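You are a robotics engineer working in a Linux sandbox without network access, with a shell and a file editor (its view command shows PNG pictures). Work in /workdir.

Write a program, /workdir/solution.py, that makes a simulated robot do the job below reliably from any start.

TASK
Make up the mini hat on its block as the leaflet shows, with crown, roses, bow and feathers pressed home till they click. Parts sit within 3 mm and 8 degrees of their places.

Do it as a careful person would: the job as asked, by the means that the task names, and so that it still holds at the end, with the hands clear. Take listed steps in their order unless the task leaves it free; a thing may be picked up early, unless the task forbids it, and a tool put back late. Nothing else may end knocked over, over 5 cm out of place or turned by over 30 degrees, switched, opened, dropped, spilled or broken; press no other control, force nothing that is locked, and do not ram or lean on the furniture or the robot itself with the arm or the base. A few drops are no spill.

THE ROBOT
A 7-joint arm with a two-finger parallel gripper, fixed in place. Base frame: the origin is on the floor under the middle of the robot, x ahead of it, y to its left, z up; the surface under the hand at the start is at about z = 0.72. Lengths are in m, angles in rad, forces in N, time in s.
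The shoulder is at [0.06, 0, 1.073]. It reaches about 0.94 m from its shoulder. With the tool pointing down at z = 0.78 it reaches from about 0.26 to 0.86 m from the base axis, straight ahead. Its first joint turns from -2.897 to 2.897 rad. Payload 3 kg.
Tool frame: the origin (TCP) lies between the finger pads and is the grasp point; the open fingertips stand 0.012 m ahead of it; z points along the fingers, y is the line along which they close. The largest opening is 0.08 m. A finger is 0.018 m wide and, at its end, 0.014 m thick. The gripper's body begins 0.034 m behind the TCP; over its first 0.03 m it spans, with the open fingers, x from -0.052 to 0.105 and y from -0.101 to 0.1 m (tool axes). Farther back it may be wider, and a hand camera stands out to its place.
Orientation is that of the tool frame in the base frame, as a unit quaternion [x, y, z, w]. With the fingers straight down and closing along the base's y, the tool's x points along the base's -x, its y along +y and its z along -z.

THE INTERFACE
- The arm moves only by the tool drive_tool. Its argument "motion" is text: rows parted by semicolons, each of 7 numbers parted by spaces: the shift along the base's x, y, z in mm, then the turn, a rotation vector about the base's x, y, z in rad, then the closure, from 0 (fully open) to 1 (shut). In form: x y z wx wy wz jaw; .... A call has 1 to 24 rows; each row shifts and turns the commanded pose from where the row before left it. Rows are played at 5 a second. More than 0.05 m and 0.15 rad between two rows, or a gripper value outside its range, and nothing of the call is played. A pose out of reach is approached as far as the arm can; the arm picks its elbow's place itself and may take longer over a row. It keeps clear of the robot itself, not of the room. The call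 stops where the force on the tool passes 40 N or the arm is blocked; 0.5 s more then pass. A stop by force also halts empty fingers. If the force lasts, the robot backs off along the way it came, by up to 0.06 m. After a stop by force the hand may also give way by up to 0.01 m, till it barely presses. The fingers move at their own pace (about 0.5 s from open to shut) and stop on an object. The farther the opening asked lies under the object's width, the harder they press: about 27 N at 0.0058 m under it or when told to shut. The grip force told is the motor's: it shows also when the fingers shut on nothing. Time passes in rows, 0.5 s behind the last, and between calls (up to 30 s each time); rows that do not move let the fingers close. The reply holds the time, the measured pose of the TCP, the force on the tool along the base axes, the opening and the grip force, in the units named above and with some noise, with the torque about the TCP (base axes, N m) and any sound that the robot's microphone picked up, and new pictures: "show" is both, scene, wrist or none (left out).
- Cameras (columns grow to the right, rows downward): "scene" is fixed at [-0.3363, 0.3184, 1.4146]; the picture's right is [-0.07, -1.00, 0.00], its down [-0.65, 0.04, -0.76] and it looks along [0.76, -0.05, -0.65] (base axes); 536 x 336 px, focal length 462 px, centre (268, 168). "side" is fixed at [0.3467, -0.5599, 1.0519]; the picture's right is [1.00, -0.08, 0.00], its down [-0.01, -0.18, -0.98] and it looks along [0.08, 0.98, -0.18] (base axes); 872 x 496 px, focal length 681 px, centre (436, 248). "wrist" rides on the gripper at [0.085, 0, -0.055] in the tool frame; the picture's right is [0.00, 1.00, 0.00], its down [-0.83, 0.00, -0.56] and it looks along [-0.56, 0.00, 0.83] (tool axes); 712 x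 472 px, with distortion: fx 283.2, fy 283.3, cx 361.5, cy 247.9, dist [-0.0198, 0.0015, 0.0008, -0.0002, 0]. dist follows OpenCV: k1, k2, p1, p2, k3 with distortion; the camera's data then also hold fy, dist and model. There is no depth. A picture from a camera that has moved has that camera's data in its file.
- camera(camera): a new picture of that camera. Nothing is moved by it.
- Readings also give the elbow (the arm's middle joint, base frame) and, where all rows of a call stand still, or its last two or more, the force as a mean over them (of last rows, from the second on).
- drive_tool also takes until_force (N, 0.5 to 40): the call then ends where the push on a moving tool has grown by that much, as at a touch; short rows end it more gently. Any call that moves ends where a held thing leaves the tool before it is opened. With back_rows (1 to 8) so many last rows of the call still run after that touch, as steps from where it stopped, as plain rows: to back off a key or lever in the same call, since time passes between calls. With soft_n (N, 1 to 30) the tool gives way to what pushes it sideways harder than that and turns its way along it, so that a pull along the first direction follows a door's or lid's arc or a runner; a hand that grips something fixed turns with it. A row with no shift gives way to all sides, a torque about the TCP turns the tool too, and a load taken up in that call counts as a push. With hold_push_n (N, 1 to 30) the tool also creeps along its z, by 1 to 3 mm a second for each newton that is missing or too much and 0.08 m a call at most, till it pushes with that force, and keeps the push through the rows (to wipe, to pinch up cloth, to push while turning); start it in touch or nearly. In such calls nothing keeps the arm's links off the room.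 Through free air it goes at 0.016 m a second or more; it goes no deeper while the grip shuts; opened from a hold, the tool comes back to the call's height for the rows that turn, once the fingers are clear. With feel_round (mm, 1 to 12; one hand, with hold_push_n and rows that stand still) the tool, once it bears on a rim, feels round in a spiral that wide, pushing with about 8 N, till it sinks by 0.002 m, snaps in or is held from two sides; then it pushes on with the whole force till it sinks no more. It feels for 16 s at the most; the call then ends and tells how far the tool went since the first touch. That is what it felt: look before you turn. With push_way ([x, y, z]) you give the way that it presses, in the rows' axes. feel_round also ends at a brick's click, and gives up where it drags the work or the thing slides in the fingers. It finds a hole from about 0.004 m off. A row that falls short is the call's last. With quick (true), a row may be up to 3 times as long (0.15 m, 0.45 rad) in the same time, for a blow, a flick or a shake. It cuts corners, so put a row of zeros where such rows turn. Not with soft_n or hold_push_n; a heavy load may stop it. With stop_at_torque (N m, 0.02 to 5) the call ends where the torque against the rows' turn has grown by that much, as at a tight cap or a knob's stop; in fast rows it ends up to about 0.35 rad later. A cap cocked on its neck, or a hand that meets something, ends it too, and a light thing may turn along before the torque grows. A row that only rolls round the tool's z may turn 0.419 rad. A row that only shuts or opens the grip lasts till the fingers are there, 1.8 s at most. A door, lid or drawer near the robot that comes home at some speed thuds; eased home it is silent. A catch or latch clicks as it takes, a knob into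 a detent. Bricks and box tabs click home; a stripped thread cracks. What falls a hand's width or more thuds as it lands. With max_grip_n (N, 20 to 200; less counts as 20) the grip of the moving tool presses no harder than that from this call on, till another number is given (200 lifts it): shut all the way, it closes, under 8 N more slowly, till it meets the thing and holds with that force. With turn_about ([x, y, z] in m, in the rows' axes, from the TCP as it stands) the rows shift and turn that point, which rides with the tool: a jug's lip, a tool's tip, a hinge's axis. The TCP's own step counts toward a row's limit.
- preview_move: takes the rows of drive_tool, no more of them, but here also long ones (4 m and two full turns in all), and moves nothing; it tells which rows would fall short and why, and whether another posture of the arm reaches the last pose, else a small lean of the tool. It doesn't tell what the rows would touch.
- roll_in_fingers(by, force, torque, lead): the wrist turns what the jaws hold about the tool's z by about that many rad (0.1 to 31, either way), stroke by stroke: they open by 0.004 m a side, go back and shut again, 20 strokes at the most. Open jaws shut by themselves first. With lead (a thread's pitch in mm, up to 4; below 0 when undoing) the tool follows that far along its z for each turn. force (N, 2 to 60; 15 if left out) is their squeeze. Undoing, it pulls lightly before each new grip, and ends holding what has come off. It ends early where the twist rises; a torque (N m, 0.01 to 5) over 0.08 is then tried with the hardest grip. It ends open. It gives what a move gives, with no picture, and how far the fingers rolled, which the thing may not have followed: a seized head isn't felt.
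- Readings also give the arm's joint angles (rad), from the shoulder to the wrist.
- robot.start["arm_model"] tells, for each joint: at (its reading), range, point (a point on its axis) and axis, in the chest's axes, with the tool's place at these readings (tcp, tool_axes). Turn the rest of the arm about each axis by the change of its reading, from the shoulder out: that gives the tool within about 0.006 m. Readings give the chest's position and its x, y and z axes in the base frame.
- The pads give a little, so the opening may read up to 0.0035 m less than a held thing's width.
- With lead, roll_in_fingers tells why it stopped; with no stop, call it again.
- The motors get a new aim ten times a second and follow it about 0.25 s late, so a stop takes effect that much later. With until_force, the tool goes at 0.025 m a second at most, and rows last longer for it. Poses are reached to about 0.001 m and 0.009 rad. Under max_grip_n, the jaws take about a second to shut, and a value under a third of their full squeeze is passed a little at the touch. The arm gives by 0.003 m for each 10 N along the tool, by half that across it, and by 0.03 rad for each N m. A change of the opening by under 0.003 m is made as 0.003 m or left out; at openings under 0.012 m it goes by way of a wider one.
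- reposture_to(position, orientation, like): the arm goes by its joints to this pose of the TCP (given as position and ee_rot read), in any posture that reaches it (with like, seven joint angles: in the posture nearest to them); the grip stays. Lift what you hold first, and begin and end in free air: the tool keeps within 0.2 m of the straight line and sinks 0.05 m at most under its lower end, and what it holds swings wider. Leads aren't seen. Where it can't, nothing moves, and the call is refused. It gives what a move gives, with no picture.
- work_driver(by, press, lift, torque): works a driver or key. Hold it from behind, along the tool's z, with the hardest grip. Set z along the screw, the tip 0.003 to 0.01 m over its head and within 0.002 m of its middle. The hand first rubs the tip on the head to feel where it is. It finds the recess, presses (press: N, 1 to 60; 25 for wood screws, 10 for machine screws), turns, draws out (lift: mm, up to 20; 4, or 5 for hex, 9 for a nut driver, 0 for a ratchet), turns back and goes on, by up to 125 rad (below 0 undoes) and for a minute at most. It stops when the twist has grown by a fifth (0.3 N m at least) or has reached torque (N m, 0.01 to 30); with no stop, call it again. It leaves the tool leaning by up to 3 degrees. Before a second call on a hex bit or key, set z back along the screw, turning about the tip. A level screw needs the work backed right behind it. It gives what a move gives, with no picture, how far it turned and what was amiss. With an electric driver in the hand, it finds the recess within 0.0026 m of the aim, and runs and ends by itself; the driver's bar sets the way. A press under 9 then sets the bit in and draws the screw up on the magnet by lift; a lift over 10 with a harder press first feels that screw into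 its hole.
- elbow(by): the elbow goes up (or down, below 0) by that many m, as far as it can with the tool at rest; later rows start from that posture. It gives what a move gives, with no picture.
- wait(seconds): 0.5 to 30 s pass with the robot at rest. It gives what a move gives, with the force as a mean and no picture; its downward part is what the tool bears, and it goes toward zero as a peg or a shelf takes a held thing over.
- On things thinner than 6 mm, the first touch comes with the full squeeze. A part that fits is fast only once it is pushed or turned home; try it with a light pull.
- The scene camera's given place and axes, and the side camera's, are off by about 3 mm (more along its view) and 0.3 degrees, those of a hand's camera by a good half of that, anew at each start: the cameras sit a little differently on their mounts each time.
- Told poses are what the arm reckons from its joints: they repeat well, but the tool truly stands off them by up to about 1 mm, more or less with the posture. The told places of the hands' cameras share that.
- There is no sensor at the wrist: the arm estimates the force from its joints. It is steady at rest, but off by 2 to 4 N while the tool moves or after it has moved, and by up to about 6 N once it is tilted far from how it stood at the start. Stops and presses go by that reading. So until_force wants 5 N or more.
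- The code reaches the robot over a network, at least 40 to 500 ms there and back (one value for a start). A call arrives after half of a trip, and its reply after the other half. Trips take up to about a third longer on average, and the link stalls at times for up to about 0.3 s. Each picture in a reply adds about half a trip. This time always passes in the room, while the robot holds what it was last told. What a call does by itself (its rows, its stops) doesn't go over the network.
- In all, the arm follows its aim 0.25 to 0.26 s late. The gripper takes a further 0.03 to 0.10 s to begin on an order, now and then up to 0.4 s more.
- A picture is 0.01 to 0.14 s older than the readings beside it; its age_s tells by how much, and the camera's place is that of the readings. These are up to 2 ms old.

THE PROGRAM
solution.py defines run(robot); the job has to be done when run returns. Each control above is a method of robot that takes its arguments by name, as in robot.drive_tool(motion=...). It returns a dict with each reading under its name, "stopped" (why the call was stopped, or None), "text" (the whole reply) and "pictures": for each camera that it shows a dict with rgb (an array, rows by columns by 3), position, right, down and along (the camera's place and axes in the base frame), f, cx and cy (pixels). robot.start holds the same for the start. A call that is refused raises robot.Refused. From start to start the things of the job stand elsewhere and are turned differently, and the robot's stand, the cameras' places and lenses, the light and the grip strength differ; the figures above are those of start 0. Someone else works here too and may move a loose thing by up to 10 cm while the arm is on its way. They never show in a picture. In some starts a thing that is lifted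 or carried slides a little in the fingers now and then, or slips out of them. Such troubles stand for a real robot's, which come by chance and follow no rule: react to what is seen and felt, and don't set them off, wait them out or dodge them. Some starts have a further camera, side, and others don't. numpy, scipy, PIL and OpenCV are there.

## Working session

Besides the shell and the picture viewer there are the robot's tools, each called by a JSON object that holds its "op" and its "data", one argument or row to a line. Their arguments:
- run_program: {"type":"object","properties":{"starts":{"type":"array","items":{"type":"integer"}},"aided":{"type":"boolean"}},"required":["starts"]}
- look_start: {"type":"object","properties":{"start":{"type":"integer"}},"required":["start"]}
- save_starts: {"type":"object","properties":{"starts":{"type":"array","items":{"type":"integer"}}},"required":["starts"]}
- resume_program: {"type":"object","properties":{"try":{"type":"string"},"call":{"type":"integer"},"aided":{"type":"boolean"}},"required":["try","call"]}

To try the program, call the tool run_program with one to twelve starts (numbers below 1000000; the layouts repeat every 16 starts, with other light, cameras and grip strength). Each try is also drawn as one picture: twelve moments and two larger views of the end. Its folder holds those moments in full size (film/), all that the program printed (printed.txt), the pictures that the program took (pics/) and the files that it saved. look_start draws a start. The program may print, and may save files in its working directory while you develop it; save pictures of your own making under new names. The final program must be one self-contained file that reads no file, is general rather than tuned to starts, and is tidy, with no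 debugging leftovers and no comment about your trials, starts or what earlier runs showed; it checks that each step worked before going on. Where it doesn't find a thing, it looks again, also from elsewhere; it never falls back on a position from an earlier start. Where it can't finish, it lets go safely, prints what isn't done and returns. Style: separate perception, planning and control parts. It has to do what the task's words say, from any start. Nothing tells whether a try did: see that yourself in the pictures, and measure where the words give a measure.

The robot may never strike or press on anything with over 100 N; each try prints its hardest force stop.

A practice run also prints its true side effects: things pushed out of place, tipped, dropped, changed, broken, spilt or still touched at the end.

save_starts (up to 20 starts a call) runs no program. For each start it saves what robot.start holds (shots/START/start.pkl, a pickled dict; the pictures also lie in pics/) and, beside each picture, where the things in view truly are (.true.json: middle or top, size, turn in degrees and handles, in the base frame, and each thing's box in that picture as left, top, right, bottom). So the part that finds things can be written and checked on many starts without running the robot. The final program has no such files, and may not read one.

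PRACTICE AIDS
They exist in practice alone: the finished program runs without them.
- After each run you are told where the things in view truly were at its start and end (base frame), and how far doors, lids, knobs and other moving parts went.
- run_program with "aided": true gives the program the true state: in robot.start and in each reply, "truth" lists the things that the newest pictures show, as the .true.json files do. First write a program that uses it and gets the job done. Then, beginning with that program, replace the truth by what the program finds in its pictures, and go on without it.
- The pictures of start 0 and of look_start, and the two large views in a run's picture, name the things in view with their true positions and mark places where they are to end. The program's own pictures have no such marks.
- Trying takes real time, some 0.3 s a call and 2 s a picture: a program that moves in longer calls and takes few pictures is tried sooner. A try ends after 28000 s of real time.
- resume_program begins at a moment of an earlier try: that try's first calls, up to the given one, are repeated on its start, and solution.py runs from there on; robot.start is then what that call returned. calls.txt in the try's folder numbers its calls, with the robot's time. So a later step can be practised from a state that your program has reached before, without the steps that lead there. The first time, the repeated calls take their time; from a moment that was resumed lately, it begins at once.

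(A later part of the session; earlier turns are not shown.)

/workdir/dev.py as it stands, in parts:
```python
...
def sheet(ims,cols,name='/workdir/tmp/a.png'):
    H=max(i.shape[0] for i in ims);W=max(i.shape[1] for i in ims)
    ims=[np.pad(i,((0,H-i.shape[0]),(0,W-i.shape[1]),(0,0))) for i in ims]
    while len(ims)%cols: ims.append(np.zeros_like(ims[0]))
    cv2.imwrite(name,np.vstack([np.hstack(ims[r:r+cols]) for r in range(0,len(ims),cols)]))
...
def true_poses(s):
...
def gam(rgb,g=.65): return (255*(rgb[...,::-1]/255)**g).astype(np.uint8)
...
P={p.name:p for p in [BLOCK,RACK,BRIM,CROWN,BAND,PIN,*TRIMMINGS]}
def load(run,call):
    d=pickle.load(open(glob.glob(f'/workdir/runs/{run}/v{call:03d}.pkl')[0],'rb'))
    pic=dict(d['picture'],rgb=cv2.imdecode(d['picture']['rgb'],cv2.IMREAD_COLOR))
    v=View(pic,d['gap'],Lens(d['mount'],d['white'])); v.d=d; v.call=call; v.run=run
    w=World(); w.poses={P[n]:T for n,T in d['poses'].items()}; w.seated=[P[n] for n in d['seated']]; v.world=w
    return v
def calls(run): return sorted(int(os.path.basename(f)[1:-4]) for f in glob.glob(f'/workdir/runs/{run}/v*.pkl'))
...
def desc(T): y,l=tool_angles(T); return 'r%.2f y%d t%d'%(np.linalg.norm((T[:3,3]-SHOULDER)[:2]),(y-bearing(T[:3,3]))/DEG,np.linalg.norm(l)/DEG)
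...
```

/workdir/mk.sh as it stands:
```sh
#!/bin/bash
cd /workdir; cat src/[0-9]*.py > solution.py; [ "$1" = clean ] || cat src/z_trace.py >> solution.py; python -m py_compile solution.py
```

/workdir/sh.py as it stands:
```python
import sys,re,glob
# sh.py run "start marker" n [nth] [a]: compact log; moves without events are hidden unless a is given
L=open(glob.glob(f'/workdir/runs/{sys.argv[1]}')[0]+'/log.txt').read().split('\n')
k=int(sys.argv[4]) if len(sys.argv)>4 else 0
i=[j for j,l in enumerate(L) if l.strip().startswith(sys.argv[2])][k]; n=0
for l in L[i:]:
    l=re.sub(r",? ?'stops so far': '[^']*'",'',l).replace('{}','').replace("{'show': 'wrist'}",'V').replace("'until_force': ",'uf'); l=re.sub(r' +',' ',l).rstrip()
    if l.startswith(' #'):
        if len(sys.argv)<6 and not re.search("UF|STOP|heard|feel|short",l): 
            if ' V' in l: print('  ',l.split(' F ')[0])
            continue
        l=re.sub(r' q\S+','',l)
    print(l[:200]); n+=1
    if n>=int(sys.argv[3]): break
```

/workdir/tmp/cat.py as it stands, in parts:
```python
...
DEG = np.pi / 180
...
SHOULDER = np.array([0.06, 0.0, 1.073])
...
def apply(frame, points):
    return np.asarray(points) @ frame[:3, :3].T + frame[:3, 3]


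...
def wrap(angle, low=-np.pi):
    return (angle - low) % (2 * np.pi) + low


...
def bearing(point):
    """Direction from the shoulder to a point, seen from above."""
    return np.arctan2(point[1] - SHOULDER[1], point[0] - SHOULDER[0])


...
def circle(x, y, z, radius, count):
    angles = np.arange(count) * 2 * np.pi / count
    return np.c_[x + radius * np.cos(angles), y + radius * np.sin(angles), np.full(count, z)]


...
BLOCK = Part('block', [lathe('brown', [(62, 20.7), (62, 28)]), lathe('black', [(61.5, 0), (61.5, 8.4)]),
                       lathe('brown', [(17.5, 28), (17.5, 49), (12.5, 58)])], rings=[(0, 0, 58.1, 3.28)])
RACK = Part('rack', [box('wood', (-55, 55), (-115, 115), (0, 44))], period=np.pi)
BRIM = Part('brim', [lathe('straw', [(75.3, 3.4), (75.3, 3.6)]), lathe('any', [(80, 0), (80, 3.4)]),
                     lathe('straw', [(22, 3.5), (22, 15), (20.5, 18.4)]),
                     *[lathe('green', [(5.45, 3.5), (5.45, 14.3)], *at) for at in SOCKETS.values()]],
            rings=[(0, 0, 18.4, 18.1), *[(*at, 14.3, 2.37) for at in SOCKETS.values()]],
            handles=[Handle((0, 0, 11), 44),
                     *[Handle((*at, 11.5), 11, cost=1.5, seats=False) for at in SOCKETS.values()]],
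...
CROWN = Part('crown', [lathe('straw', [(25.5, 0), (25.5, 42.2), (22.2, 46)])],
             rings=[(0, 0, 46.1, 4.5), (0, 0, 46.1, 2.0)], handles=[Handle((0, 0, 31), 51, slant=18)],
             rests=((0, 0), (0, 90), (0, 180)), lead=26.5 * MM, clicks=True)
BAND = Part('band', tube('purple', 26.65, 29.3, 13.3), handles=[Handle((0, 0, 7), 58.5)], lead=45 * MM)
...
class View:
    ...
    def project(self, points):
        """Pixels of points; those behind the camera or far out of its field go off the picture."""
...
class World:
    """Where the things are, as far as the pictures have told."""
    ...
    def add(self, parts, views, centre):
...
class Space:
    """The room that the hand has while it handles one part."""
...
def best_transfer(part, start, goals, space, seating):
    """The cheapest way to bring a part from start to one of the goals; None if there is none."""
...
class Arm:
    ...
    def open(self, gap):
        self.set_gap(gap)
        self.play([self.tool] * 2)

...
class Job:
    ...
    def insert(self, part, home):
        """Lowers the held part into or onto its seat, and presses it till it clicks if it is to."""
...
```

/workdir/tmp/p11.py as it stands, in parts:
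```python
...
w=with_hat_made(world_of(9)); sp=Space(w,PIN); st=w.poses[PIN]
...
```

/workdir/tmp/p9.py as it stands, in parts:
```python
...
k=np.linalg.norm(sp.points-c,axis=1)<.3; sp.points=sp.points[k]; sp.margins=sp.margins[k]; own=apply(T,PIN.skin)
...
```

{"op": "run_program", "data": {
  "starts": [128,129,131,135,136,141],
  "aided": true
}}

```text
start 128: the program crashed; ended at 1902 s after 985 calls; force stops 0; side effects: none; picture: runs/050_start128/film.png
truly, at the start (base frame, m): hat block middle [0.374, 0.213, 0.749], turned -43.0 degrees; straw hat brim middle [0.195, 0.391, 0.729], turned -80.0 degrees; hat band middle [0.275, 0.565, 0.726], turned 63.0 degrees; pearl hatpin middle [0.4, 0.526, 0.725], turned -23.0 degrees; straw hat crown middle [0.53, 0.323, 0.743], turned -170.0 degrees; hat feather middle [0.645, 0.272, 0.799], turned -43.0 degrees; hat rose middle [0.562, 0.104, 0.769], turned -43.0 degrees; hat rose middle [0.559, 0.189, 0.769], turned -43.0 degrees; hat rose middle [0.518, 0.145, 0.769], turned -43.0 degrees; hat bow middle [0.603, 0.148, 0.768], turned -43.0 degrees; hat feather middle [0.689, 0.232, 0.799], turned -43.0 degrees; little balloon middle [0.004, 0.583, 0.763], turned -45.0 degrees; little balloon middle [0.046, 0.626, 0.763], turned -45.0 degrees; little balloon middle [0.088, 0.668, 0.763], turned -45.0 degrees; little balloon middle [0.131, 0.711, 0.763], turned -45.0 degrees
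truly, at the end (base frame, m): hat block middle [0.374, 0.213, 0.749], turned -43.0 degrees; straw hat brim middle [0.374, 0.213, 0.757], turned 50.0 degrees; hat band middle [0.374, 0.213, 0.759], turned 41.0 degrees; pearl hatpin middle [0.4, 0.526, 0.725], turned -23.0 degrees; straw hat crown middle [0.374, 0.213, 0.775], turned 135.0 degrees; hat feather middle [0.328, 0.205, 0.798], turned 51.0 degrees; hat rose middle [0.352, 0.166, 0.767], turned -51.0 degrees; hat rose middle [0.396, 0.166, 0.767], turned 50.0 degrees; hat rose middle [0.424, 0.2, 0.767], turned 50.0 degrees; hat bow middle [0.416, 0.243, 0.766], turned -130.0 degrees; hat feather middle [0.431, 0.31, 0.746], turned 4.0 degrees; trimmings block middle [0.601, 0.191, 0.742], turned -43.0 degrees; mini hat leaflet middle [0.579, 0.536, 0.853], turned -45.0 degrees
raceback (most recent call last):
  File "<frozen runpy>", line 203, in _run_module_as_main
  File "<frozen runpy>", line 88, in _run_code
  File "solution.py", line 1835, in run
    try: _run(_Robot(robot))
         ~~~~^^^^^^^^^^^^^^^
  File "solution.py", line 1753, in run
    job.work()
    ~~~~~~~~^^
  File "solution.py", line 1438, in work
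    self.attempt(self.mount, part)
    ~~~~~~~~~~~~^^^^^^^^^^^^^^^^^^
  File "solution.py", line 1447, in attempt
    return step(part)
  File "solution.py", line 1798, in g
    t0 = _tm.process_time(); r = f(s, *a, **k)
                                 ~^^^^^^^^^^^^
  File "solution.py", line 1662, in mount
    self.stage(part)
    ~~~~~~~~~~^^^^^^
  File "solution.py", line 1798, in g
    t0 = _tm.process_time(); r = f(s, *a, **k)
                                 ~^^^^^^^^^^^^
  File "solution.py", line 1646, in stage
    self.find(part)
    ~~~~~~~~~^^^^^^
  File "solution.py", line 1798, in g
    t0 = _tm.process_time(); r = f(s, *a, **k)
                                 ~^^^^^^^^^^^^
  File "solution.py", line 1545, in find
    if self.look_for(part, [np.minimum(place, (1, 1, TABLE_Z + 0.05)) for place in places], 3):
       ~~~~~~~~~~~~~^^^^^^^^^^^^^^^^^^^^^^^^^^^^^^^^^^^^^^^^^^^^^^^^^^^^^^^^^^^^^^^^^^^^^^^^^^
  File "solution.py", line 1537, in look_for
    if found_at(place) or part in hunches and found_at(hunches.pop(part)):
       ~~~~~~~~^^^^^^^
  File "solution.py", line 1531, in found_at
    views = self.look_round(place, count, part)
  File "solution.py", line 1524, in look_round
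    self.travel(tool)
    ~~~~~~~~~~~^^^^^^
  File "solution.py", line 1477, in travel
    self.arm.move(over, 0.03 if self.held else 0.045)
    ~~~~~~~~~~~~~^^^^^^^^^^^^^^^^^^^^^^^^^^^^^^^^^^^^
  File "solution.py", line 1855, in _dropping_move
    return _move(arm, goal, step)
  File "solution.py", line 1369, in move
    if self.play(glide(self.tool, goal, step)):
       ~~~~~~~~~^^^^^^^^^^^^^^^^^^^^^^^^^^^^^^
  File "solution.py", line 1338, in play
    self.reply = self.robot.drive_tool(motion=self.motion(tools), **options)
                 ~~~~~~~~~~~~~~~~~~~~~^^^^^^^^^^^^^^^^^^^^^^^^^^^^^^^^^^^^^^
  File "solution.py", line 1776, in call
    if r.get('t', 0) > _state.get('cap', 1150): raise SystemError('dev cap')
                                                ^^^^^^^^^^^^^^^^^^^^^^^^^^^^
SystemError: dev cap

start 129: the program crashed; ended at 1900 s after 776 calls; force stops 0; side effects: none; picture: runs/050_start129/film.png
truly, at the start (base frame, m): hat block middle [0.425, 0.431, 0.749], turned -3.0 degrees; straw hat brim middle [0.207, 0.518, 0.729], turned 65.0 degrees; hat band middle [0.281, 0.736, 0.726], turned -78.0 degrees; pearl hatpin middle [0.376, 0.264, 0.725], turned 114.0 degrees; straw hat crown middle [0.309, 0.311, 0.743], turned 33.0 degrees; hat feather middle [0.617, 0.365, 0.799], turned -46.0 degrees; hat rose middle [0.523, 0.203, 0.769], turned -46.0 degrees; hat rose middle [0.525, 0.287, 0.769], turned -46.0 degrees; hat rose middle [0.482, 0.246, 0.769], turned -46.0 degrees; hat bow middle [0.566, 0.244, 0.768], turned -46.0 degrees; hat feather middle [0.658, 0.322, 0.799], turned -46.0 degrees; trimmings block middle [0.567, 0.286, 0.742], turned -46.0 degrees; little balloon middle [0.003, 0.654, 0.763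], turned -45.0 degrees; mini hat leaflet middle [0.559, 0.621, 0.853], turned -46.0 degrees; little balloon middle [0.046, 0.697, 0.763], turned -45.0 degrees
truly, at the end (base frame, m): hat block middle [0.425, 0.431, 0.749], turned -3.0 degrees; straw hat brim middle [0.424, 0.43, 0.757], turned 52.0 degrees; hat band middle [0.425, 0.43, 0.759], turned -161.0 degrees; pearl hatpin middle [0.376, 0.264, 0.725], turned 114.0 degrees; straw hat crown middle [0.424, 0.43, 0.775], turned 115.0 degrees; hat feather middle [0.379, 0.42, 0.798], turned 53.0 degrees; hat rose middle [0.404, 0.382, 0.767], turned 52.0 degrees; hat rose middle [0.448, 0.384, 0.767], turned 53.0 degrees; hat rose middle [0.475, 0.419, 0.767], turned 112.0 degrees; hat bow middle [0.465, 0.462, 0.766], turned -128.0 degrees; hat feather middle [0.243, 0.562, 0.725], turned -86.0 degrees; little balloon middle [0.088, 0.739, 0.763], turned -45.0 degrees; little balloon middle [0.046, 0.697, 0.763], turned -45.0 degrees; little balloon middle [0.131, 0.781, 0.763], turned -45.0 degrees; little balloon middle [0.003, 0.654, 0.763], turned -45.0 degrees; carousel parts board middle [0.046, 0.739, 0.738], turned -45.0 degrees
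has no way to take it
right feather: the hand has no way to take it
right feather: the hand has no way to take it
right feather: the fingers met something on the way down
right feather: the hand has no way to take it
Traceback (most recent call last):
  File "solution.py", line 1835, in run
    try: _run(_Robot(robot))
         ~~~~^^^^^^^^^^^^^^^
  File "solution.py", line 1753, in run
    job.work()
    ~~~~~~~~^^
  File "solution.py", line 1438, in work
    self.attempt(self.mount, part)
    ~~~~~~~~~~~~^^^^^^^^^^^^^^^^^^
  File "solution.py", line 1447, in attempt
    return step(part)
  File "solution.py", line 1798, in g
    t0 = _tm.process_time(); r = f(s, *a, **k)
                                 ~^^^^^^^^^^^^
  File "solution.py", line 1662, in mount
    self.stage(part)
    ~~~~~~~~~~^^^^^^
  File "solution.py", line 1798, in g
    t0 = _tm.process_time(); r = f(s, *a, **k)
                                 ~^^^^^^^^^^^^
  File "solution.py", line 1649, in stage
    self.set_down(transfer.goal)
    ~~~~~~~~~~~~~^^^^^^^^^^^^^^^
  File "solution.py", line 1798, in g
    t0 = _tm.process_time(); r = f(s, *a, **k)
                                 ~^^^^^^^^^^^^
  File "solution.py", line 1624, in set_down
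    self.release()
    ~~~~~~~~~~~~^^
  File "solution.py", line 1798, in g
    t0 = _tm.process_time(); r = f(s, *a, **k)
                                 ~^^^^^^^^^^^^
  File "solution.py", line 1613, in release
    self.rise(HOVER)
    ~~~~~~~~~^^^^^^^
  File "solution.py", line 1482, in rise
    self.arm.move(shifted(self.arm.tool, UP * height), 0.015)
    ~~~~~~~~~~~~~^^^^^^^^^^^^^^^^^^^^^^^^^^^^^^^^^^^^^^^^^^^^
  File "solution.py", line 1855, in _dropping_move
    return _move(arm, goal, step)
  File "solution.py", line 1369, in move
    if self.play(glide(self.tool, goal, step)):
       ~~~~~~~~~^^^^^^^^^^^^^^^^^^^^^^^^^^^^^^
  File "solution.py", line 1338, in play
    self.reply = self.robot.drive_tool(motion=self.motion(tools), **options)
                 ~~~~~~~~~~~~~~~~~~~~~^^^^^^^^^^^^^^^^^^^^^^^^^^^^^^^^^^^^^^
  File "solution.py", line 1776, in call
    if r.get('t', 0) > _state.get('cap', 1150): raise SystemError('dev cap')
                                                ^^^^^^^^^^^^^^^^^^^^^^^^^^^^
SystemError: dev cap

start 131: the program ran to its end; ended at 989 s after 505 calls; force stops 0; side effects: none; picture: runs/050_start131/film.png
truly, at the start (base frame, m): hat block middle [0.446, 0.291, 0.749], turned 160.0 degrees; straw hat brim middle [0.158, 0.485, 0.729], turned 160.0 degrees; hat band middle [0.28, 0.34, 0.726], turned -177.0 degrees; pearl hatpin middle [0.54, 0.381, 0.725], turned 144.0 degrees; straw hat crown middle [0.344, 0.442, 0.743], turned -11.0 degrees; hat feather middle [0.607, 0.245, 0.799], turned -42.0 degrees; hat rose middle [0.527, 0.076, 0.769], turned -42.0 degrees; hat rose middle [0.522, 0.16, 0.769], turned -42.0 degrees; hat rose middle [0.482, 0.115, 0.769], turned -42.0 degrees; hat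 bow middle [0.567, 0.12, 0.768], turned -42.0 degrees; hat feather middle [0.652, 0.205, 0.799], turned -42.0 degrees; little balloon middle [0.003, 0.583, 0.763], turned -45.0 degrees; little balloon middle [0.046, 0.626, 0.763], turned -45.0 degrees; little balloon middle [0.088, 0.668, 0.763], turned -45.0 degrees; brass pole middle [-0.04, 0.627, 0.788], turned -45.0 degrees; brass pole middle [0.002, 0.67, 0.788], turned -45.0 degrees
truly, at the end (base frame, m): hat block middle [0.446, 0.291, 0.749], turned 160.0 degrees; straw hat brim middle [0.445, 0.291, 0.757], turned 39.0 degrees; hat band middle [0.445, 0.291, 0.759], turned 101.0 degrees; pearl hatpin middle [0.54, 0.381, 0.725], turned 144.0 degrees; straw hat crown middle [0.445, 0.291, 0.775], turned -47.0 degrees; hat feather middle [0.401, 0.301, 0.756], turned 166.0 degrees; hat rose middle [0.414, 0.249, 0.767], turned -32.0 degrees; hat rose middle [0.457, 0.241, 0.767], turned 39.0 degrees; hat rose middle [0.492, 0.268, 0.767], turned 39.0 degrees; hat bow middle [0.493, 0.312, 0.766], turned -142.0 degrees; hat feather middle [0.399, 0.292, 0.798], turned 38.0 degrees; mini hat leaflet middle [0.596, 0.532, 0.853], turned -45.0 degrees; trimmings block middle [0.564, 0.163, 0.742], turned -42.0 degrees
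red rose: it slipped out of the fingers
left feather: it slipped out of the fingers
left feather: its tip did not find the hole
right feather: the hand has no way to take it
right feather: the hand has no way to take it
right feather: the hand has no way to take it
right feather: the hand has no way to take it
right feather: the hand has no way to take it
right feather: the hand has no way to take it
right feather: the hand has no way to take it
Stopped: gave up on the right feather. Not done: right feather, pin

start 135: the program ran to its end; ended at 407 s after 218 calls; force stops 0; side effects: none; picture: runs/050_start135/film.png
truly, at the start (base frame, m): hat block middle [0.377, 0.398, 0.749], turned 132.0 degrees; straw hat brim middle [0.218, 0.556, 0.729], turned 54.0 degrees; hat band middle [0.387, 0.744, 0.726], turned -93.0 degrees; pearl hatpin middle [0.407, 0.293, 0.725], turned 115.0 degrees; straw hat crown middle [0.489, 0.537, 0.743], turned -49.0 degrees; hat feather middle [0.604, 0.332, 0.799], turned -24.0 degrees; hat rose middle [0.58, 0.146, 0.769], turned -24.0 degrees; hat rose middle [0.55, 0.225, 0.769], turned -24.0 degrees; hat rose middle [0.525, 0.17, 0.769], turned -24.0 degrees; hat bow middle [0.605, 0.201, 0.768], turned -24.0 degrees; hat feather middle [0.659, 0.308, 0.799], turned -24.0 degrees; little balloon middle [0.074, 0.654, 0.763], turned -45.0 degrees; little balloon middle [0.117, 0.697, 0.763], turned -45.0 degrees; little balloon middle [0.159, 0.739, 0.763], turned -45.0 degrees; brass pole middle [0.03, 0.698, 0.788], turned -45.0 degrees; brass pole middle [0.073, 0.74, 0.788], turned -45.0 degrees
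truly, at the end (base frame, m): hat block middle [0.377, 0.398, 0.749], turned 132.0 degrees; straw hat brim middle [0.378, 0.399, 0.757], turned 51.0 degrees; hat band middle [0.422, 0.834, 0.726], turned -92.0 degrees; pearl hatpin middle [0.407, 0.259, 0.725], turned 34.0 degrees; straw hat crown middle [0.378, 0.399, 0.775], turned 17.0 degrees; hat feather middle [0.604, 0.332, 0.799], turned -24.0 degrees; hat rose middle [0.58, 0.146, 0.769], turned -24.0 degrees; hat rose middle [0.55, 0.225, 0.769], turned -24.0 degrees; hat rose middle [0.525, 0.17, 0.769], turned -24.0 degrees; hat bow middle [0.605, 0.201, 0.768], turned -24.0 degrees; hat feather middle [0.659, 0.308, 0.799], turned -24.0 degrees; little balloon middle [0.202, 0.781, 0.763], turned -45.0 degrees; little balloon middle [0.159, 0.739, 0.763], turned -45.0 degrees; brass pole middle [0.158, 0.825, 0.788], turned -45.0 degrees; brass pole middle [0.115, 0.783, 0.788], turned -45.0 degrees; little balloon middle [0.117, 0.697, 0.763], turned -45.0 degrees
band: the hand has no way to take it
band: the hand has no way to take it
band: the hand has no way to take it
band: the hand has no way to take it
band: the hand has no way to take it
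band: the hand has no way to take it
band: the hand has no way to take it
Stopped: gave up on the band. Not done: band, red rose, pink rose, yellow rose, bow, left feather, right feather, pin

start 136: the program ran to its end; ended at 1369 s after 617 calls; force stops 0; side effects: none; picture: runs/050_start136/film.png
truly, at the start (base frame, m): hat block middle [0.429, 0.314, 0.749], turned -166.0 degrees; straw hat brim middle [0.212, 0.423, 0.729], turned 31.0 degrees; hat band middle [0.293, 0.715, 0.726], turned 165.0 degrees; pearl hatpin middle [0.474, 0.094, 0.725], turned -122.0 degrees; straw hat crown middle [0.342, 0.529, 0.743], turned -64.0 degrees; hat feather middle [0.66, 0.312, 0.799], turned -53.0 degrees; hat rose middle [0.549, 0.161, 0.769], turned -53.0 degrees; hat rose middle [0.561, 0.245, 0.769], turned -53.0 degrees; hat rose middle [0.513, 0.209, 0.769], turned -53.0 degrees; hat bow middle [0.597, 0.197, 0.768], turned -53.0 degrees; hat feather middle [0.697, 0.264, 0.799], turned -53.0 degrees; trimmings block middle [0.603, 0.239, 0.742], turned -53.0 degrees
truly, at the end (base frame, m): hat block middle [0.429, 0.314, 0.749], turned -166.0 degrees; straw hat brim middle [0.428, 0.315, 0.757], turned 39.0 degrees; hat band middle [0.428, 0.315, 0.759], turned 84.0 degrees; pearl hatpin middle [0.474, 0.094, 0.725], turned -122.0 degrees; straw hat crown middle [0.428, 0.315, 0.775], turned -80.0 degrees; hat feather middle [0.7, 0.342, 0.724], turned 25.0 degrees; hat rose middle [0.398, 0.273, 0.767], turned 39.0 degrees; hat rose middle [0.441, 0.265, 0.767], turned -178.0 degrees; hat rose middle [0.475, 0.292, 0.767], turned 39.0 degrees; hat bow middle [0.476, 0.336, 0.766], turned -141.0 degrees; hat feather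 middle [0.382, 0.316, 0.798], turned 39.0 degrees; trimmings block middle [0.602, 0.238, 0.742], turned -53.0 degrees; mini hat leaflet middle [0.615, 0.575, 0.853], turned -45.0 degrees
crown: it slipped out of the fingers
pink rose: it slipped out of the fingers
left feather: it slipped out of the fingers
left feather: the fingers met something on the way down
right feather: the hand has no way to take it
right feather: the hand has no way to take it
right feather: the hand has no way to take it
right feather: the hand has no way to take it
right feather: the hand has no way to take it
right feather: the hand has no way to take it
right feather: the fingers met something on the way down
Stopped: gave up on the right feather. Not done: right feather, pin

start 141: the program ran to its end; ended at 1092 s after 545 calls; force stops 0; side effects: none; picture: runs/050_start141/film.png
truly, at the start (base frame, m): hat block middle [0.529, 0.336, 0.749], turned 113.0 degrees; straw hat brim middle [0.273, 0.527, 0.729], turned 136.0 degrees; hat band middle [0.393, 0.62, 0.726], turned -99.0 degrees; pearl hatpin middle [0.799, 0.259, 0.725], turned -156.0 degrees; straw hat crown middle [0.646, 0.394, 0.743], turned 141.0 degrees; hat feather middle [0.709, 0.276, 0.799], turned -39.0 degrees; hat rose middle [0.637, 0.104, 0.769], turned -39.0 degrees; hat rose middle [0.628, 0.188, 0.769], turned -39.0 degrees; hat rose middle [0.59, 0.141, 0.769], turned -39.0 degrees; hat bow middle [0.674, 0.15, 0.768], turned -39.0 degrees; hat feather middle [0.756, 0.239, 0.799], turned -39.0 degrees; trimmings block middle [0.67, 0.192, 0.742], turned -39.0 degrees
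truly, at the end (base frame, m): hat block middle [0.529, 0.336, 0.749], turned 113.0 degrees; straw hat brim middle [0.528, 0.336, 0.757], turned 38.0 degrees; hat band middle [0.528, 0.335, 0.759], turned -120.0 degrees; pearl hatpin middle [0.799, 0.259, 0.725], turned -156.0 degrees; straw hat crown middle [0.528, 0.336, 0.775], turned 119.0 degrees; hat feather middle [0.562, 0.166, 0.725], turned -12.0 degrees; hat rose middle [0.496, 0.294, 0.767], turned -164.0 degrees; hat rose middle [0.539, 0.285, 0.767], turned 37.0 degrees; hat rose middle [0.574, 0.312, 0.767], turned 38.0 degrees; hat bow middle [0.576, 0.356, 0.766], turned -142.0 degrees; hat feather middle [0.482, 0.338, 0.798], turned 38.0 degrees; trimmings block middle [0.67, 0.192, 0.742], turned -39.0 degrees
red rose: it slipped out of the fingers
right feather: it slipped out of the fingers
right feather: the hand has no way to take it
right feather: the hand has no way to take it
right feather: the fingers missed it
right feather: the hand has no way to take it
right feather: the hand has no way to take it
right feather: the hand has no way to take it
Stopped: gave up on the right feather. Not done: right feather, pin
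```

```bash
cd /workdir && for r in runs/050*; do echo == $r; grep "^!!\|find_again\|^> stage\|^END\|Error" $r/log.txt | cut -c1-130 | head -24; done
```

```text
== runs/050_start128
!! DROP red rose at 0.25 [507.2 120.1 831.3 y-34 l5]
!! red rose: it slipped out of the fingers
  find_again red rose True [472.0 83.8 739.0 y180.0 t180.0] err(-1.0 -0.2 0.0) true y-67 t180 (7.0s)
> stage red rose
  find_again red rose True [402.5 105.6 739.0 y180.0 t180.0] err(-0.5 -0.4 0.0) true y-74 t180 (5.2s)
  find_again red rose True [243.9 506.2 739.0 y180.0 t180.0] err(-0.1 -0.8 0.0) true y-28 t180 (4.9s)
> stage red rose
  find_again red rose True [261.9 494.2 733.7 y147.5 t90.0] err(-0.3 -2.1 0.7) true y33 t78 (6.4s)
!! DROP right feather at 0.88 [409.0 262.2 866.8 y4 l1]
!! right feather: it slipped out of the fingers
  find_again right feather False  (25.1s)
  find_again right feather False  (13.1s)
  find_again right feather False  (13.6s)
  find_again right feather False  (19.5s)
  find_again right feather True [433.1 273.0 726.2 y-21.9 t94.0] err(21.9 -7.2 -22.2) true y4 t119 (10.6s)
> stage right feather
  find_again right feather False  (25.0s)
  find_again right feather False  (9.4s)
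  find_again right feather False  (14.8s)
  find_again right feather False  (19.8s)
  find_again right feather False  (8.8s)
  find_again right feather False  (11.5s)
  find_again right feather False  (8.4s)
  find_again right feather False  (2.1s)
== runs/050_start129
!! DROP yellow rose at 0.15 [482.4 275.9 830.3 y71 l1]
!! yellow rose: it slipped out of the fingers
  find_again yellow rose True [487.8 280.4 770.5 y44.4 t52.0] err(0.6 0.2 -0.5) true y-37 t52 (57.4s)
!! DROP left feather at 0.44 [527.1 368.7 926.5 y-40 l0]
!! left feather: it slipped out of the fingers
  find_again left feather True [523.6 400.3 726.2 y101.0 t94.0] err(1.6 1.2 -0.2) true y102 t94 (14.4s)
> stage left feather
  find_again left feather True [230.4 563.5 726.2 y-120.9 t94.0] err(1.5 1.2 -0.2) true y-121 t94 (25.2s)
> stage left feather
!! left feather: its tip did not find the hole
  find_again left feather True [231.8 565.2 726.2 y-121.3 t94.0] err(2.1 1.2 -0.2) true y-121 t94 (23.4s)
> stage left feather
!! left feather: its tip did not find the hole
  find_again left feather True [230.4 566.3 726.2 y-120.5 t94.0] err(0.5 0.8 -0.2) true y-121 t94 (22.5s)
> stage left feather
  find_again left feather False  (25.7s)
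  find_again left feather False  (33.1s)
  find_again left feather False  (23.7s)
  find_again right feather False  (11.4s)
  find_again right feather True [333.8 336.4 726.2 y26.9 t94.0] err(1.5 -0.0 -1.2) true y27 t94 (10.6s)
> stage right feather
  find_again right feather True [335.7 336.5 726.2 y28.7 t94.0] err(2.3 -0.2 -1.2) true y27 t94 (8.8s)
!! right feather: the hand has no way to take it
> stage right feather
== runs/050_start131
!! DROP red rose at 0.37 [484.8 141.6 830.5 y15 l0]
!! red rose: it slipped out of the fingers
  find_again red rose True [485.6 141.3 773.0 y0.0 t0.0] err(0.6 -0.7 0.0) true y-11 t0 (12.1s)
!! DROP left feather at 0.84 [425.7 285.9 887.4 y-11 l1]
!! left feather: it slipped out of the fingers
  find_again left feather False  (17.0s)
  find_again left feather False  (16.1s)
  find_again left feather False  (14.2s)
!! left feather: its tip did not find the hole
  find_again right feather True [399.6 264.8 758.3 y165.4 t94.0] err(0.4 -0.4 -0.2) true y166 t94 (9.8s)
> stage right feather
  find_again right feather True [399.8 264.3 758.3 y165.6 t94.0] err(0.5 -0.9 -0.2) true y166 t94 (10.4s)
!! right feather: the hand has no way to take it
> stage right feather
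  find_again right feather True [400.4 264.1 758.3 y166.2 t94.0] err(0.7 -1.1 -0.2) true y166 t94 (15.8s)
!! right feather: the hand has no way to take it
> stage right feather
  find_again right feather True [399.7 264.1 758.3 y165.4 t94.0] err(0.5 -1.1 -0.2) true y166 t94 (21.3s)
!! right feather: the hand has no way to take it
> stage right feather
  find_again right feather True [400.6 264.4 758.3 y166.4 t94.0] err(0.7 -0.8 -0.2) true y166 t94 (13.3s)
!! right feather: the hand has no way to take it
> stage right feather
  find_again right feather True [399.5 263.9 758.3 y165.2 t94.0] err(0.4 -1.3 -0.2) true y166 t94 (13.7s)
== runs/050_start135
> stage pin
> stage band
  find_again band True [421.6 834.6 720.0 y0.0 t0.0] err(-0.4 0.6 0.7) true y-92 t0 (0.6s)
  find_again band True [421.7 834.7 720.0 y0.0 t0.0] err(-0.3 0.7 0.7) true y-92 t0 (1.0s)
!! band: the hand has no way to take it
> stage band
  find_again band True [421.6 834.6 720.0 y0.0 t0.0] err(-0.4 0.6 0.7) true y-92 t0 (0.6s)
!! band: the hand has no way to take it
> stage band
  find_again band True [421.5 834.7 720.0 y0.0 t0.0] err(-0.5 0.7 0.7) true y-92 t0 (0.8s)
!! band: the hand has no way to take it
> stage band
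  find_again band True [421.5 834.7 720.0 y0.0 t0.0] err(-0.5 0.7 0.7) true y-92 t0 (0.8s)
!! band: the hand has no way to take it
> stage band
  find_again band True [421.6 834.6 720.0 y0.0 t0.0] err(-0.4 0.6 0.7) true y-92 t0 (0.7s)
!! band: the hand has no way to take it
> stage band
  find_again band True [421.8 834.7 720.0 y0.0 t0.0] err(-0.2 0.7 0.7) true y-92 t0 (1.2s)
!! band: the hand has no way to take it
> stage band
  find_again band True [421.6 834.7 720.0 y0.0 t0.0] err(-0.4 0.7 0.7) true y-92 t0 (0.9s)
!! band: the hand has no way to take it
!! Stopped: gave up on the band. Not done: band, red rose, pink rose, yellow rose, bow, left feather, right feather, pin
== runs/050_start136
!! crown: it slipped out of the fingers
  find_again crown True [356.9 460.7 720.0 y0.0 t0.0] err(-0.1 1.7 0.0) true y-88 t0 (0.5s)
!! DROP pink rose at 0.45 [506.8 253.9 830.8 y51 l0]
!! pink rose: it slipped out of the fingers
  find_again pink rose True [507.0 255.5 729.0 y0.0 t0.0] err(0.0 2.5 0.0) true y-9 t0 (7.9s)
!! DROP left feather at 0.31 [568.3 315.2 886.0 y-55 l0]
!! left feather: it slipped out of the fingers
  find_again left feather True [566.8 341.2 726.2 y114.0 t94.0] err(-0.2 1.1 -0.2) true y115 t94 (27.7s)
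> stage left feather
  find_again left feather True [362.4 502.5 726.2 y-120.8 t94.0] err(0.5 1.2 -0.2) true y-121 t94 (10.7s)
> stage left feather
  find_again left feather False  (38.0s)
  find_again left feather False  (23.9s)
  find_again left feather False  (27.3s)
!! left feather: the fingers met something on the way down
  find_again right feather True [688.1 356.8 725.8 y125.1 t77.0] err(-32.5 44.2 2.6) true y25 t94 (18.8s)
> stage right feather
  find_again right feather True [679.3 372.0 726.2 y24.9 t94.0] err(0.7 1.2 -0.2) true y25 t94 (12.1s)
!! right feather: the hand has no way to take it
> stage right feather
  find_again right feather True [680.3 373.7 726.2 y22.0 t94.0] err(0.2 1.9 -0.2) true y25 t94 (11.3s)
!! right feather: the hand has no way to take it
> stage right feather
  find_again right feather True [678.9 372.3 726.2 y24.7 t94.0] err(0.1 1.5 -0.2) true y25 t94 (7.3s)
== runs/050_start141
  find_again pin False  (9.8s)
  find_again pin True [791.3 276.1 727.7 y112.6 t81.5] err(-1.0 1.2 0.1) true y-156 t82 (1.1s)
!! DROP red rose at 0.69 [536.5 239.4 831.9 y32 l1]
!! red rose: it slipped out of the fingers
  find_again red rose True [549.5 228.5 739.0 y180.0 t180.0] err(-0.5 0.5 0.0) true y91 t180 (8.3s)
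> stage red rose
  find_again red rose True [371.1 468.4 739.0 y180.0 t180.0] err(-0.9 0.4 0.0) true y91 t180 (6.7s)
> stage red rose
  find_again red rose True [292.8 486.0 733.7 y-20.1 t90.0] err(-2.5 -0.7 0.7) true y63 t79 (7.0s)
!! DROP right feather at 0.59 [608.6 345.4 866.1 y-24 l0]
!! right feather: it slipped out of the fingers
  find_again right feather True [623.2 339.3 726.2 y83.6 t94.0] err(-1.2 1.6 -0.2) true y84 t94 (11.8s)
> stage right feather
  find_again right feather True [301.4 479.9 726.2 y88.9 t94.0] err(-1.4 0.5 -0.2) true y88 t94 (13.8s)
> stage right feather
  find_again right feather True [547.4 133.5 726.2 y-11.9 t94.0] err(-0.2 0.3 -1.2) true y-12 t94 (26.1s)
> stage right feather
  find_again right feather True [542.8 133.7 725.8 y57.0 t77.0] err(0.4 -2.1 1.6) true y-12 t94 (21.9s)
!! right feather: the hand has no way to take it
> stage right feather
  find_again right feather True [547.6 135.1 725.8 y91.0 t77.0] err(-15.0 5.0 1.6) true y-12 t94 (16.0s)
!! right feather: the hand has no way to take it
> stage right feather
!! right feather: the fingers missed it
```

```bash
cd /workdir && ./mk.sh; cat > tmp/p135.py <<'E'
import sys; sys.path.insert(0,'/workdir')
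from dev import *
def world_at(run):
    W=pickle.load(open(f'/workdir/runs/{run}/world.pkl','rb')); w=World(); w.raised=W['raised']; w.clutter=W['clutter']; w.poses={P[n]:T for n,T in W['poses'].items()}
    v=load(run,calls(run)[-1]); w.seated=v.world.seated; v0=load(run,calls(run)[19]); w.on_table=[p for k in (BLOCK,BRIM,CROWN,BAND,RACK) if k in v0.world.poses for p in apply(v0.world.poses[k],k.corners)]
    return w
if __name__=='__main__':
  run='050_start135'; w=world_at(run); T=w.poses[BAND]; print(T[:3,3],np.linalg.norm((T[:3,3]-SHOULDER)[:2]))
  for lee in (0,.005,.015):
    t=best_transfer(BAND,T,[(T,0)],Space(w,BAND,(),lee),False); print(lee,t and (t.cost,desc(T@t.grip)))
  w2=World(); w2.poses={BAND:T}; t=best_transfer(BAND,T,[(T,0)],Space(w2,BAND),False); print('bare',t and (t.cost,desc(T@t.grip)))
  v=load(run,calls(run)[-1]); im=gam(v.rgb).copy()
  for p in v.project(w.clutter[::3]): cv2.circle(im,tuple(map(int,p)),0,(0,0,255))
  v=load(run,calls(run)[-3]); sheet([im,gam(v.rgb)],2)
E
python tmp/p135.py; grep -h "truly, at the end" -r runs/04[3-6]_start119/*.txt 2>/dev/null | head -1 | cut -c1-100; grep -h "confirm band\|find_again band" runs/04[3-6]_start119/log.txt | head -5 | cut -c1-100
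```

```text
[0.42 0.83 0.72] 0.9096474741306987
0 None
0.005 None
0.015 None
bare None
  confirm band True [387.7 744.7 720.1 y0.0 t0.0] m0.77(s0.77 c0.99 n256) err(0.7 0.7 0.7) true y-93
  confirm band True [231.7 518.3 720.0 y105.0 t0.1] m0.76(s0.76 c0.99 n256) err(0.7 0.3 0.7) true y1
  confirm band True [231.7 518.4 720.1 y105.0 t0.1] m0.74(s0.75 c1.00 n246) err(0.7 0.4 0.7) true y1
  confirm band True [387.7 744.5 720.1 y0.0 t0.0] m0.72(s0.73 c0.99 n258) err(0.7 0.5 0.7) true y-93
  confirm band True [279.8 588.4 720.0 y59.8 t0.2] m0.73(s0.73 c0.99 n257) err(0.8 0.4 0.6) true y-3
```

View /workdir/tmp/a.png

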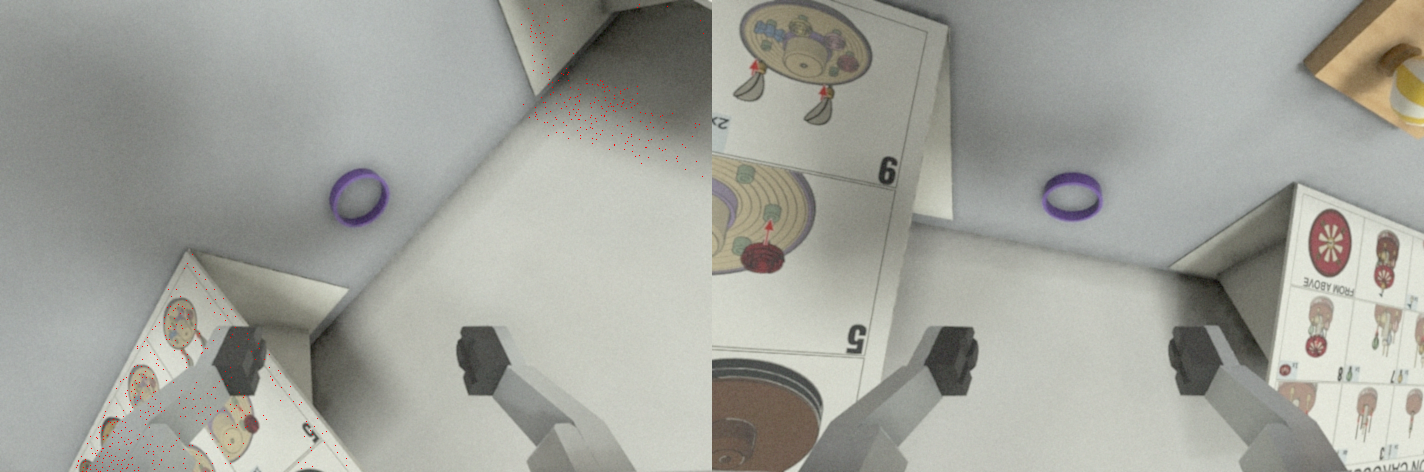

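```bash
cd /workdir && cat > tmp/some.py <<'E'
import sys,re; sys.path.insert(0,'/workdir')
from dev import *
n=0
for d in sorted(glob.glob('/workdir/runs/0[2345]*_start*')):
    if not os.path.exists(d+'/log.txt'): continue
    s=int(d.split('start')[1]); T=true_poses(s); seen=set(); n+=1
    L=open(d+'/log.txt').read()
    for m in re.finditer(r'confirm (brim|band|crown|block|pin) True \[(\S+) (\S+) (\S+)',L):
        if m[1] in seen: continue
        seen.add(m[1]); p=np.array([float(m[2]),float(m[3])])/1000; q=T[m[1]][:2,3]; e=p-q
        if np.linalg.norm(e)>.015 and float(m[4])<730: print(d[-12:].split('/')[-1],'L%d'%(s%16),m[1],'%.0fmm'%(np.linalg.norm(e)*1e3),'dir %.0f'%(wrap(np.arctan2(e[1],e[0])-bearing(q))/DEG),'r %.2f'%np.linalg.norm(p-SHOULDER[:2]))
print(n)
E
python tmp/some.py
```

```text
020_start6 L6 brim 93mm dir -114 r 0.51
024_start11 L11 brim 80mm dir 70 r 0.58
024_start14 L14 brim 69mm dir 93 r 0.55
024_start5 L5 brim 82mm dir -1 r 0.51
026_start23 L7 brim 81mm dir -151 r 0.51
039_start64 L0 band 100mm dir 105 r 0.59
041_start7 L7 brim 65mm dir -36 r 0.63
043_start119 L7 block 61mm dir -26 r 0.56
046_start125 L13 band 93mm dir 62 r 0.75
049_start223 L15 brim 83mm dir 5 r 0.58
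103
```

```bash
cd /workdir && grep -h "find_again band" runs/046_start119/log.txt | head -1 | cut -c1-100; for r in 046_start119 050_start135; do grep -n "search band\|^> \|confirm band" runs/$r/log.txt | head -24 | cut -c1-60 | tr '\n' '|'; echo; done
```

```text
  find_again band True [426.9 830.9 720.0 y0.0 t0.0] err(0.9 0.9 0.7) true y-93 t0 (0.6s)
1:> survey|15:> withdraw|38:  search band [386.5 744.7 720.0 y0.0 t0.0] m0.52 (1.8s)|39:> withdraw|61:> withdraw|71:> stage pin|72:> withdraw|78:> take pin|90:> set_down|94:> release|99:> find pin|100:> withdraw|116:> mount brim|118:> take brim|130:> line_up brim|137:> insert brim|140:> release|146:> mount crown|148:> stage crown|151:> find crown|164:> mount crown|166:> take crown|178:> line_up crown|185:> insert crown|
1:> survey|15:> withdraw|38:  search band [386.3 744.0 720.0 y0.0 t0.0] m0.60 (1.5s)|39:> withdraw|61:> stage pin|64:> take pin|76:> set_down|80:> release|85:> mount brim|87:> take brim|100:> line_up brim|107:> insert brim|110:> release|115:> mount crown|116:> withdraw|120:> take crown|132:> line_up crown|139:> insert crown|142:> release|147:> mount band|148:> withdraw|152:> stage band|155:> take band|159:  confirm band False [388.3 740.4 720.0 y0.0 t0.0] m0.00|
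```

```bash
cd /workdir && python sh.py 050_start129 "> stage left feather" 44 1 a | cut -c1-200 | sed 's/ q[-0-9.]* *//' | grep -v "^ *search" | head -40; echo; python sh.py 050_start141 "> stage right feather" 40 1 a | cut -c1-200 | sed 's/ q[-0-9.]* *//' | grep -v "^ *search" | head -34
```

```text
> stage left feather
 plan left feather cost 6.3 h[ 0. 2. 11.] grip [-4. 0. 8.] at [218.2 570.8 736.1 y75 l49] to [531.6 195.6 781.5 y107 l45] (0.9s)
> take left feather
 #331 711s [217.0 569.7 894.9 y74 l49] F [-0.5, 1.9, 0.8] g24.4
 #332 714s [219.0 570.6 786.1 y75 l49] F [0.7, 0.9, 0.8] g24.4
 #333 715s [218.9 570.5 786.2 y75 l49] F [0.6, 0.5, 1.3] g24.4 V
 confirm left feather True [230.6 562.7 726.2 y-120.9 t94.0] m0.46(s0.52 c0.80 n97) err(1.8 0.5 -0.2) true y-121 t94 (0.1s)
 #334 716s [217.8 570.9 775.9 y74 l49] F [0.6, 0.3, 1.5] g24.4
 #335 719s [218.8 569.7 739.8 y75 l49] F [1.2, 0.6, 2.2] g24.4 {uf7}
 #336 721s [218.7 570.4 736.4 y75 l49] F [-0.5, 1.8, 1.2] g24.4 {uf7}
 #337 723s [218.7 570.4 736.4 y75 l49] F [-0.5, 1.9, 1.2] g10.7
 #338 725s [218.7 570.1 746.5 y75 l49] F [-0.7, 1.1, -2.7] g10.7 {uf5}
 #339 726s [218.7 570.2 765.9 y74 l49] F [0.3, 1.2, -1.6] g10.7
 #340 727s [218.7 570.2 765.8 y75 l49] F [0.2, 1.3, -1.6] g10.7 V
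 held left feather m0.23(s0.31 c0.57 n74) d[-60.1 0.6 52.8] r[ 0.1 -0. -0.1]; m0.36(s0.46 c0.63 n46) d[-0.3 0. -0.3] r[ 0.2 -0.6 -0.2]; err(2.1 0.1 -1.8) true y-120 t91
> set_down
 #341 730s [218.5 569.9 826.3 y75 l49] F [0.0, 2.0, -0.8] g10.7
 #342 734s [531.0 195.6 826.2 y107 l45] F [-0.2, 2.6, 0.0] g10.7
 #343 736s [532.0 195.7 806.6 y108 l45] F [-0.2, 1.5, 1.8] g10.7
 #344 737s [532.0 195.8 806.2 y108 l45] F [-0.1, 1.7, 1.7] g10.7 V
 held left feather m0.05(s0.11 c0.19 n155) d[57.2 -0.6 57.2] r[ 0. -0. -0.]; m0.48(s0.66 c0.54 n45) d[ 0. -0.1 0. ] r[ 0.6 -0.5 -0.4]; err(-1.6 1.6 -0.3) true y-152 t3
 #345 739s [532.2 194.8 795.6 y107 l45] F [0.0, 1.6, 1.3] g10.7 {uf5}
 #346 742s [530.6 195.4 784.5 y107 l45] F [0.4, 2.2, 2.8] g10.7 {uf5} UF
 #347 744s [531.3 195.6 793.1 y107 l45] F [0.5, 0.9, -1.1] g10.7
 #348 745s [532.0 195.7 788.3 y107 l45] F [-0.2, 1.0, 2.1] g10.7 {uf5}
 #349 747s [533.4 194.2 785.3 y107 l45] F [0.7, 1.6, 1.9] g10.7 {uf5} UF
 #350 748s [533.1 194.4 792.8 y107 l45] F [0.7, 1.9, -0.5] g10.7
 #351 750s [531.9 195.4 788.9 y107 l45] F [1.2, 1.7, 0.8] g10.7 {uf5}
 #352 752s [532.5 195.2 785.2 y107 l45] F [0.5, 1.7, 1.8] g10.7 {uf5} UF
 #353 753s [532.3 195.1 793.4 y107 l45] F [1.5, 1.8, -0.7] g10.7
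 #354 754s [531.4 196.4 788.6 y107 l45] F [1.4, 0.5, 1.1] g10.7 {uf5}
 #355 756s [532.2 196.4 785.2 y107 l45] F [-0.2, 0.6, 2.7] g10.7 {uf5} UF
 #356 758s [531.9 196.5 792.9 y107 l45] F [1.3, 1.5, -0.6] g10.7
 #357 759s [531.7 194.0 789.1 y107 l45] F [1.2, 1.1, 1.0] g10.7 {uf5}
 #358 761s [532.2 193.8 785.1 y108 l46] F [1.2, 0.6, 1.9] g10.7 {uf5} UF
 #359 762s [531.9 194.1 793.1 y107 l46] F [0.6, 1.9, -1.7] g10.7
 #360 764s [530.6 196.7 788.7 y107 l45] F [0.5, 1.4, 1.0] g10.7 {uf5}
 #361 766s [530.7 196.3 785.0 y107 l45] F [0.6, 0.9, 1.2] g10.7 {uf5} UF
 #362 767s [530.0 196.4 793.1 y107 l45] F [0.8, 0.7, -0.6] g10.7
 #363 769s [531.0 194.1 789.1 y107 l45] F [1.0, 2.3, 1.1] g10.7 {uf5}

> stage right feather
 plan right feather cost 6.4 h[ 0. 2. 11.] grip [-4. 0. 8.] at [315.6 479.6 736.1 y-63 l49] to [590.1 131.1 781.5 y76 l45] (0.6s)
> take right feather
 #430 747s [315.4 479.4 995.0 y-63 l49] F [-2.3, 0.5, -1.0] g24.6
 #431 750s [316.0 478.9 785.0 y-63 l49] F [-1.5, 0.6, -1.0] g24.6
 #432 751s [315.9 478.8 785.1 y-63 l49] F [-1.6, 0.6, -1.0] g24.6 V
 confirm right feather True [301.1 479.9 726.2 y88.4 t94.0] m0.56(s0.60 c0.87 n107) err(-1.7 0.2 -0.2) true y88 t94 (0.1s)
 #433 752s [314.6 479.8 776.1 y-64 l49] F [-0.4, 0.7, -1.2] g24.6
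 #434 754s [316.0 479.7 739.9 y-63 l49] F [-0.2, 0.7, -1.1] g24.6 {uf7}
 #435 756s [314.9 479.3 735.9 y-64 l49] F [-0.4, 1.2, -1.8] g24.6 {uf7}
 #436 757s [315.0 479.6 736.4 y-64 l49] F [-1.0, 1.3, -1.8] g10.8
 #437 759s [314.5 479.4 746.4 y-64 l49] F [-0.6, 1.2, -2.0] g10.8 {uf5}
 #438 760s [315.6 479.9 766.0 y-64 l49] F [-1.9, 1.7, -2.6] g10.8
 #439 761s [315.6 479.9 765.8 y-64 l49] F [-2.0, 1.8, -2.6] g10.8 V
 held right feather m0.23(s0.31 c0.55 n78) d[-60.5 0.3 52.4] r[-0.8 -0. 0.7]; m0.43(s0.50 c0.73 n48) d[ 0.4 -0.1 0.4] r[ 0.3 3. -0.2]; err(-0.5 0.0 -1.3) true y89 t93
> set_down
 #440 763s [315.5 479.0 865.8 y-64 l49] F [-1.3, 1.4, -1.8] g10.8
 #441 766s [590.7 131.3 865.4 y76 l45] F [0.5, -1.0, -2.1] g10.8
 #442 767s [590.1 131.7 806.4 y76 l45] F [0.4, -0.9, -2.3] g10.8
 #443 768s [589.9 131.8 806.3 y76 l45] F [0.9, -1.0, -2.2] g10.8 V
 held right feather m0.06(s0.15 c0.17 n164) d[57.5 0.1 57.5] r[ 0.1 0. -0.1]; m0.42(s0.59 c0.51 n49) d[ 0.4 -0. 0.4] r[ 0.5 -5.2 -0.3]; err(0.1 1.7 -0.4) true y173 t1
 #444 770s [589.0 131.4 796.4 y77 l45] F [-0.2, -0.6, -2.6] g10.8 {uf5}
 #445 772s [590.0 130.6 785.6 y77 l45] F [-0.3, -1.3, -0.7] g10.8 {uf5} UF
 #446 773s [589.6 131.0 793.6 y77 l45] F [-0.5, -0.2, -2.6] g10.8
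 #447 775s [590.4 131.6 789.8 y76 l45] F [-0.7, -0.3, -2.1] g10.8 {uf5}
 #448 776s [590.2 131.8 785.8 y77 l45] F [-0.5, 0.1, -2.0] g10.8 {uf5} UF
 #449 777s [589.9 132.3 793.2 y77 l45] F [-0.2, -0.7, -1.3] g10.8
 #450 778s [588.6 131.5 789.7 y76 l45] F [0.1, -1.6, -0.9] g10.8 {uf5}
 #451 780s [588.3 131.4 785.8 y77 l44] F [-0.1, -2.5, -1.4] g10.6 {uf5} UF
 #452 781s [588.6 131.8 793.5 y77 l45] F [-0.4, -0.4, -3.1] g10.6
 #453 782s [589.5 129.4 790.0 y76 l45] F [-0.5, 0.1, -2.1] g10.6 {uf5}
 #454 784s [589.7 129.3 785.7 y77 l45] F [0.0, -0.6, -1.6] g10.8 {uf5} UF
 #455 784s [589.5 129.5 793.5 y77 l45] F [-0.6, -0.1, -1.8] g10.8
 #456 786s [589.8 132.7 789.7 y76 l44] F [-0.2, -0.3, -1.8] g10.8 {uf5}
```

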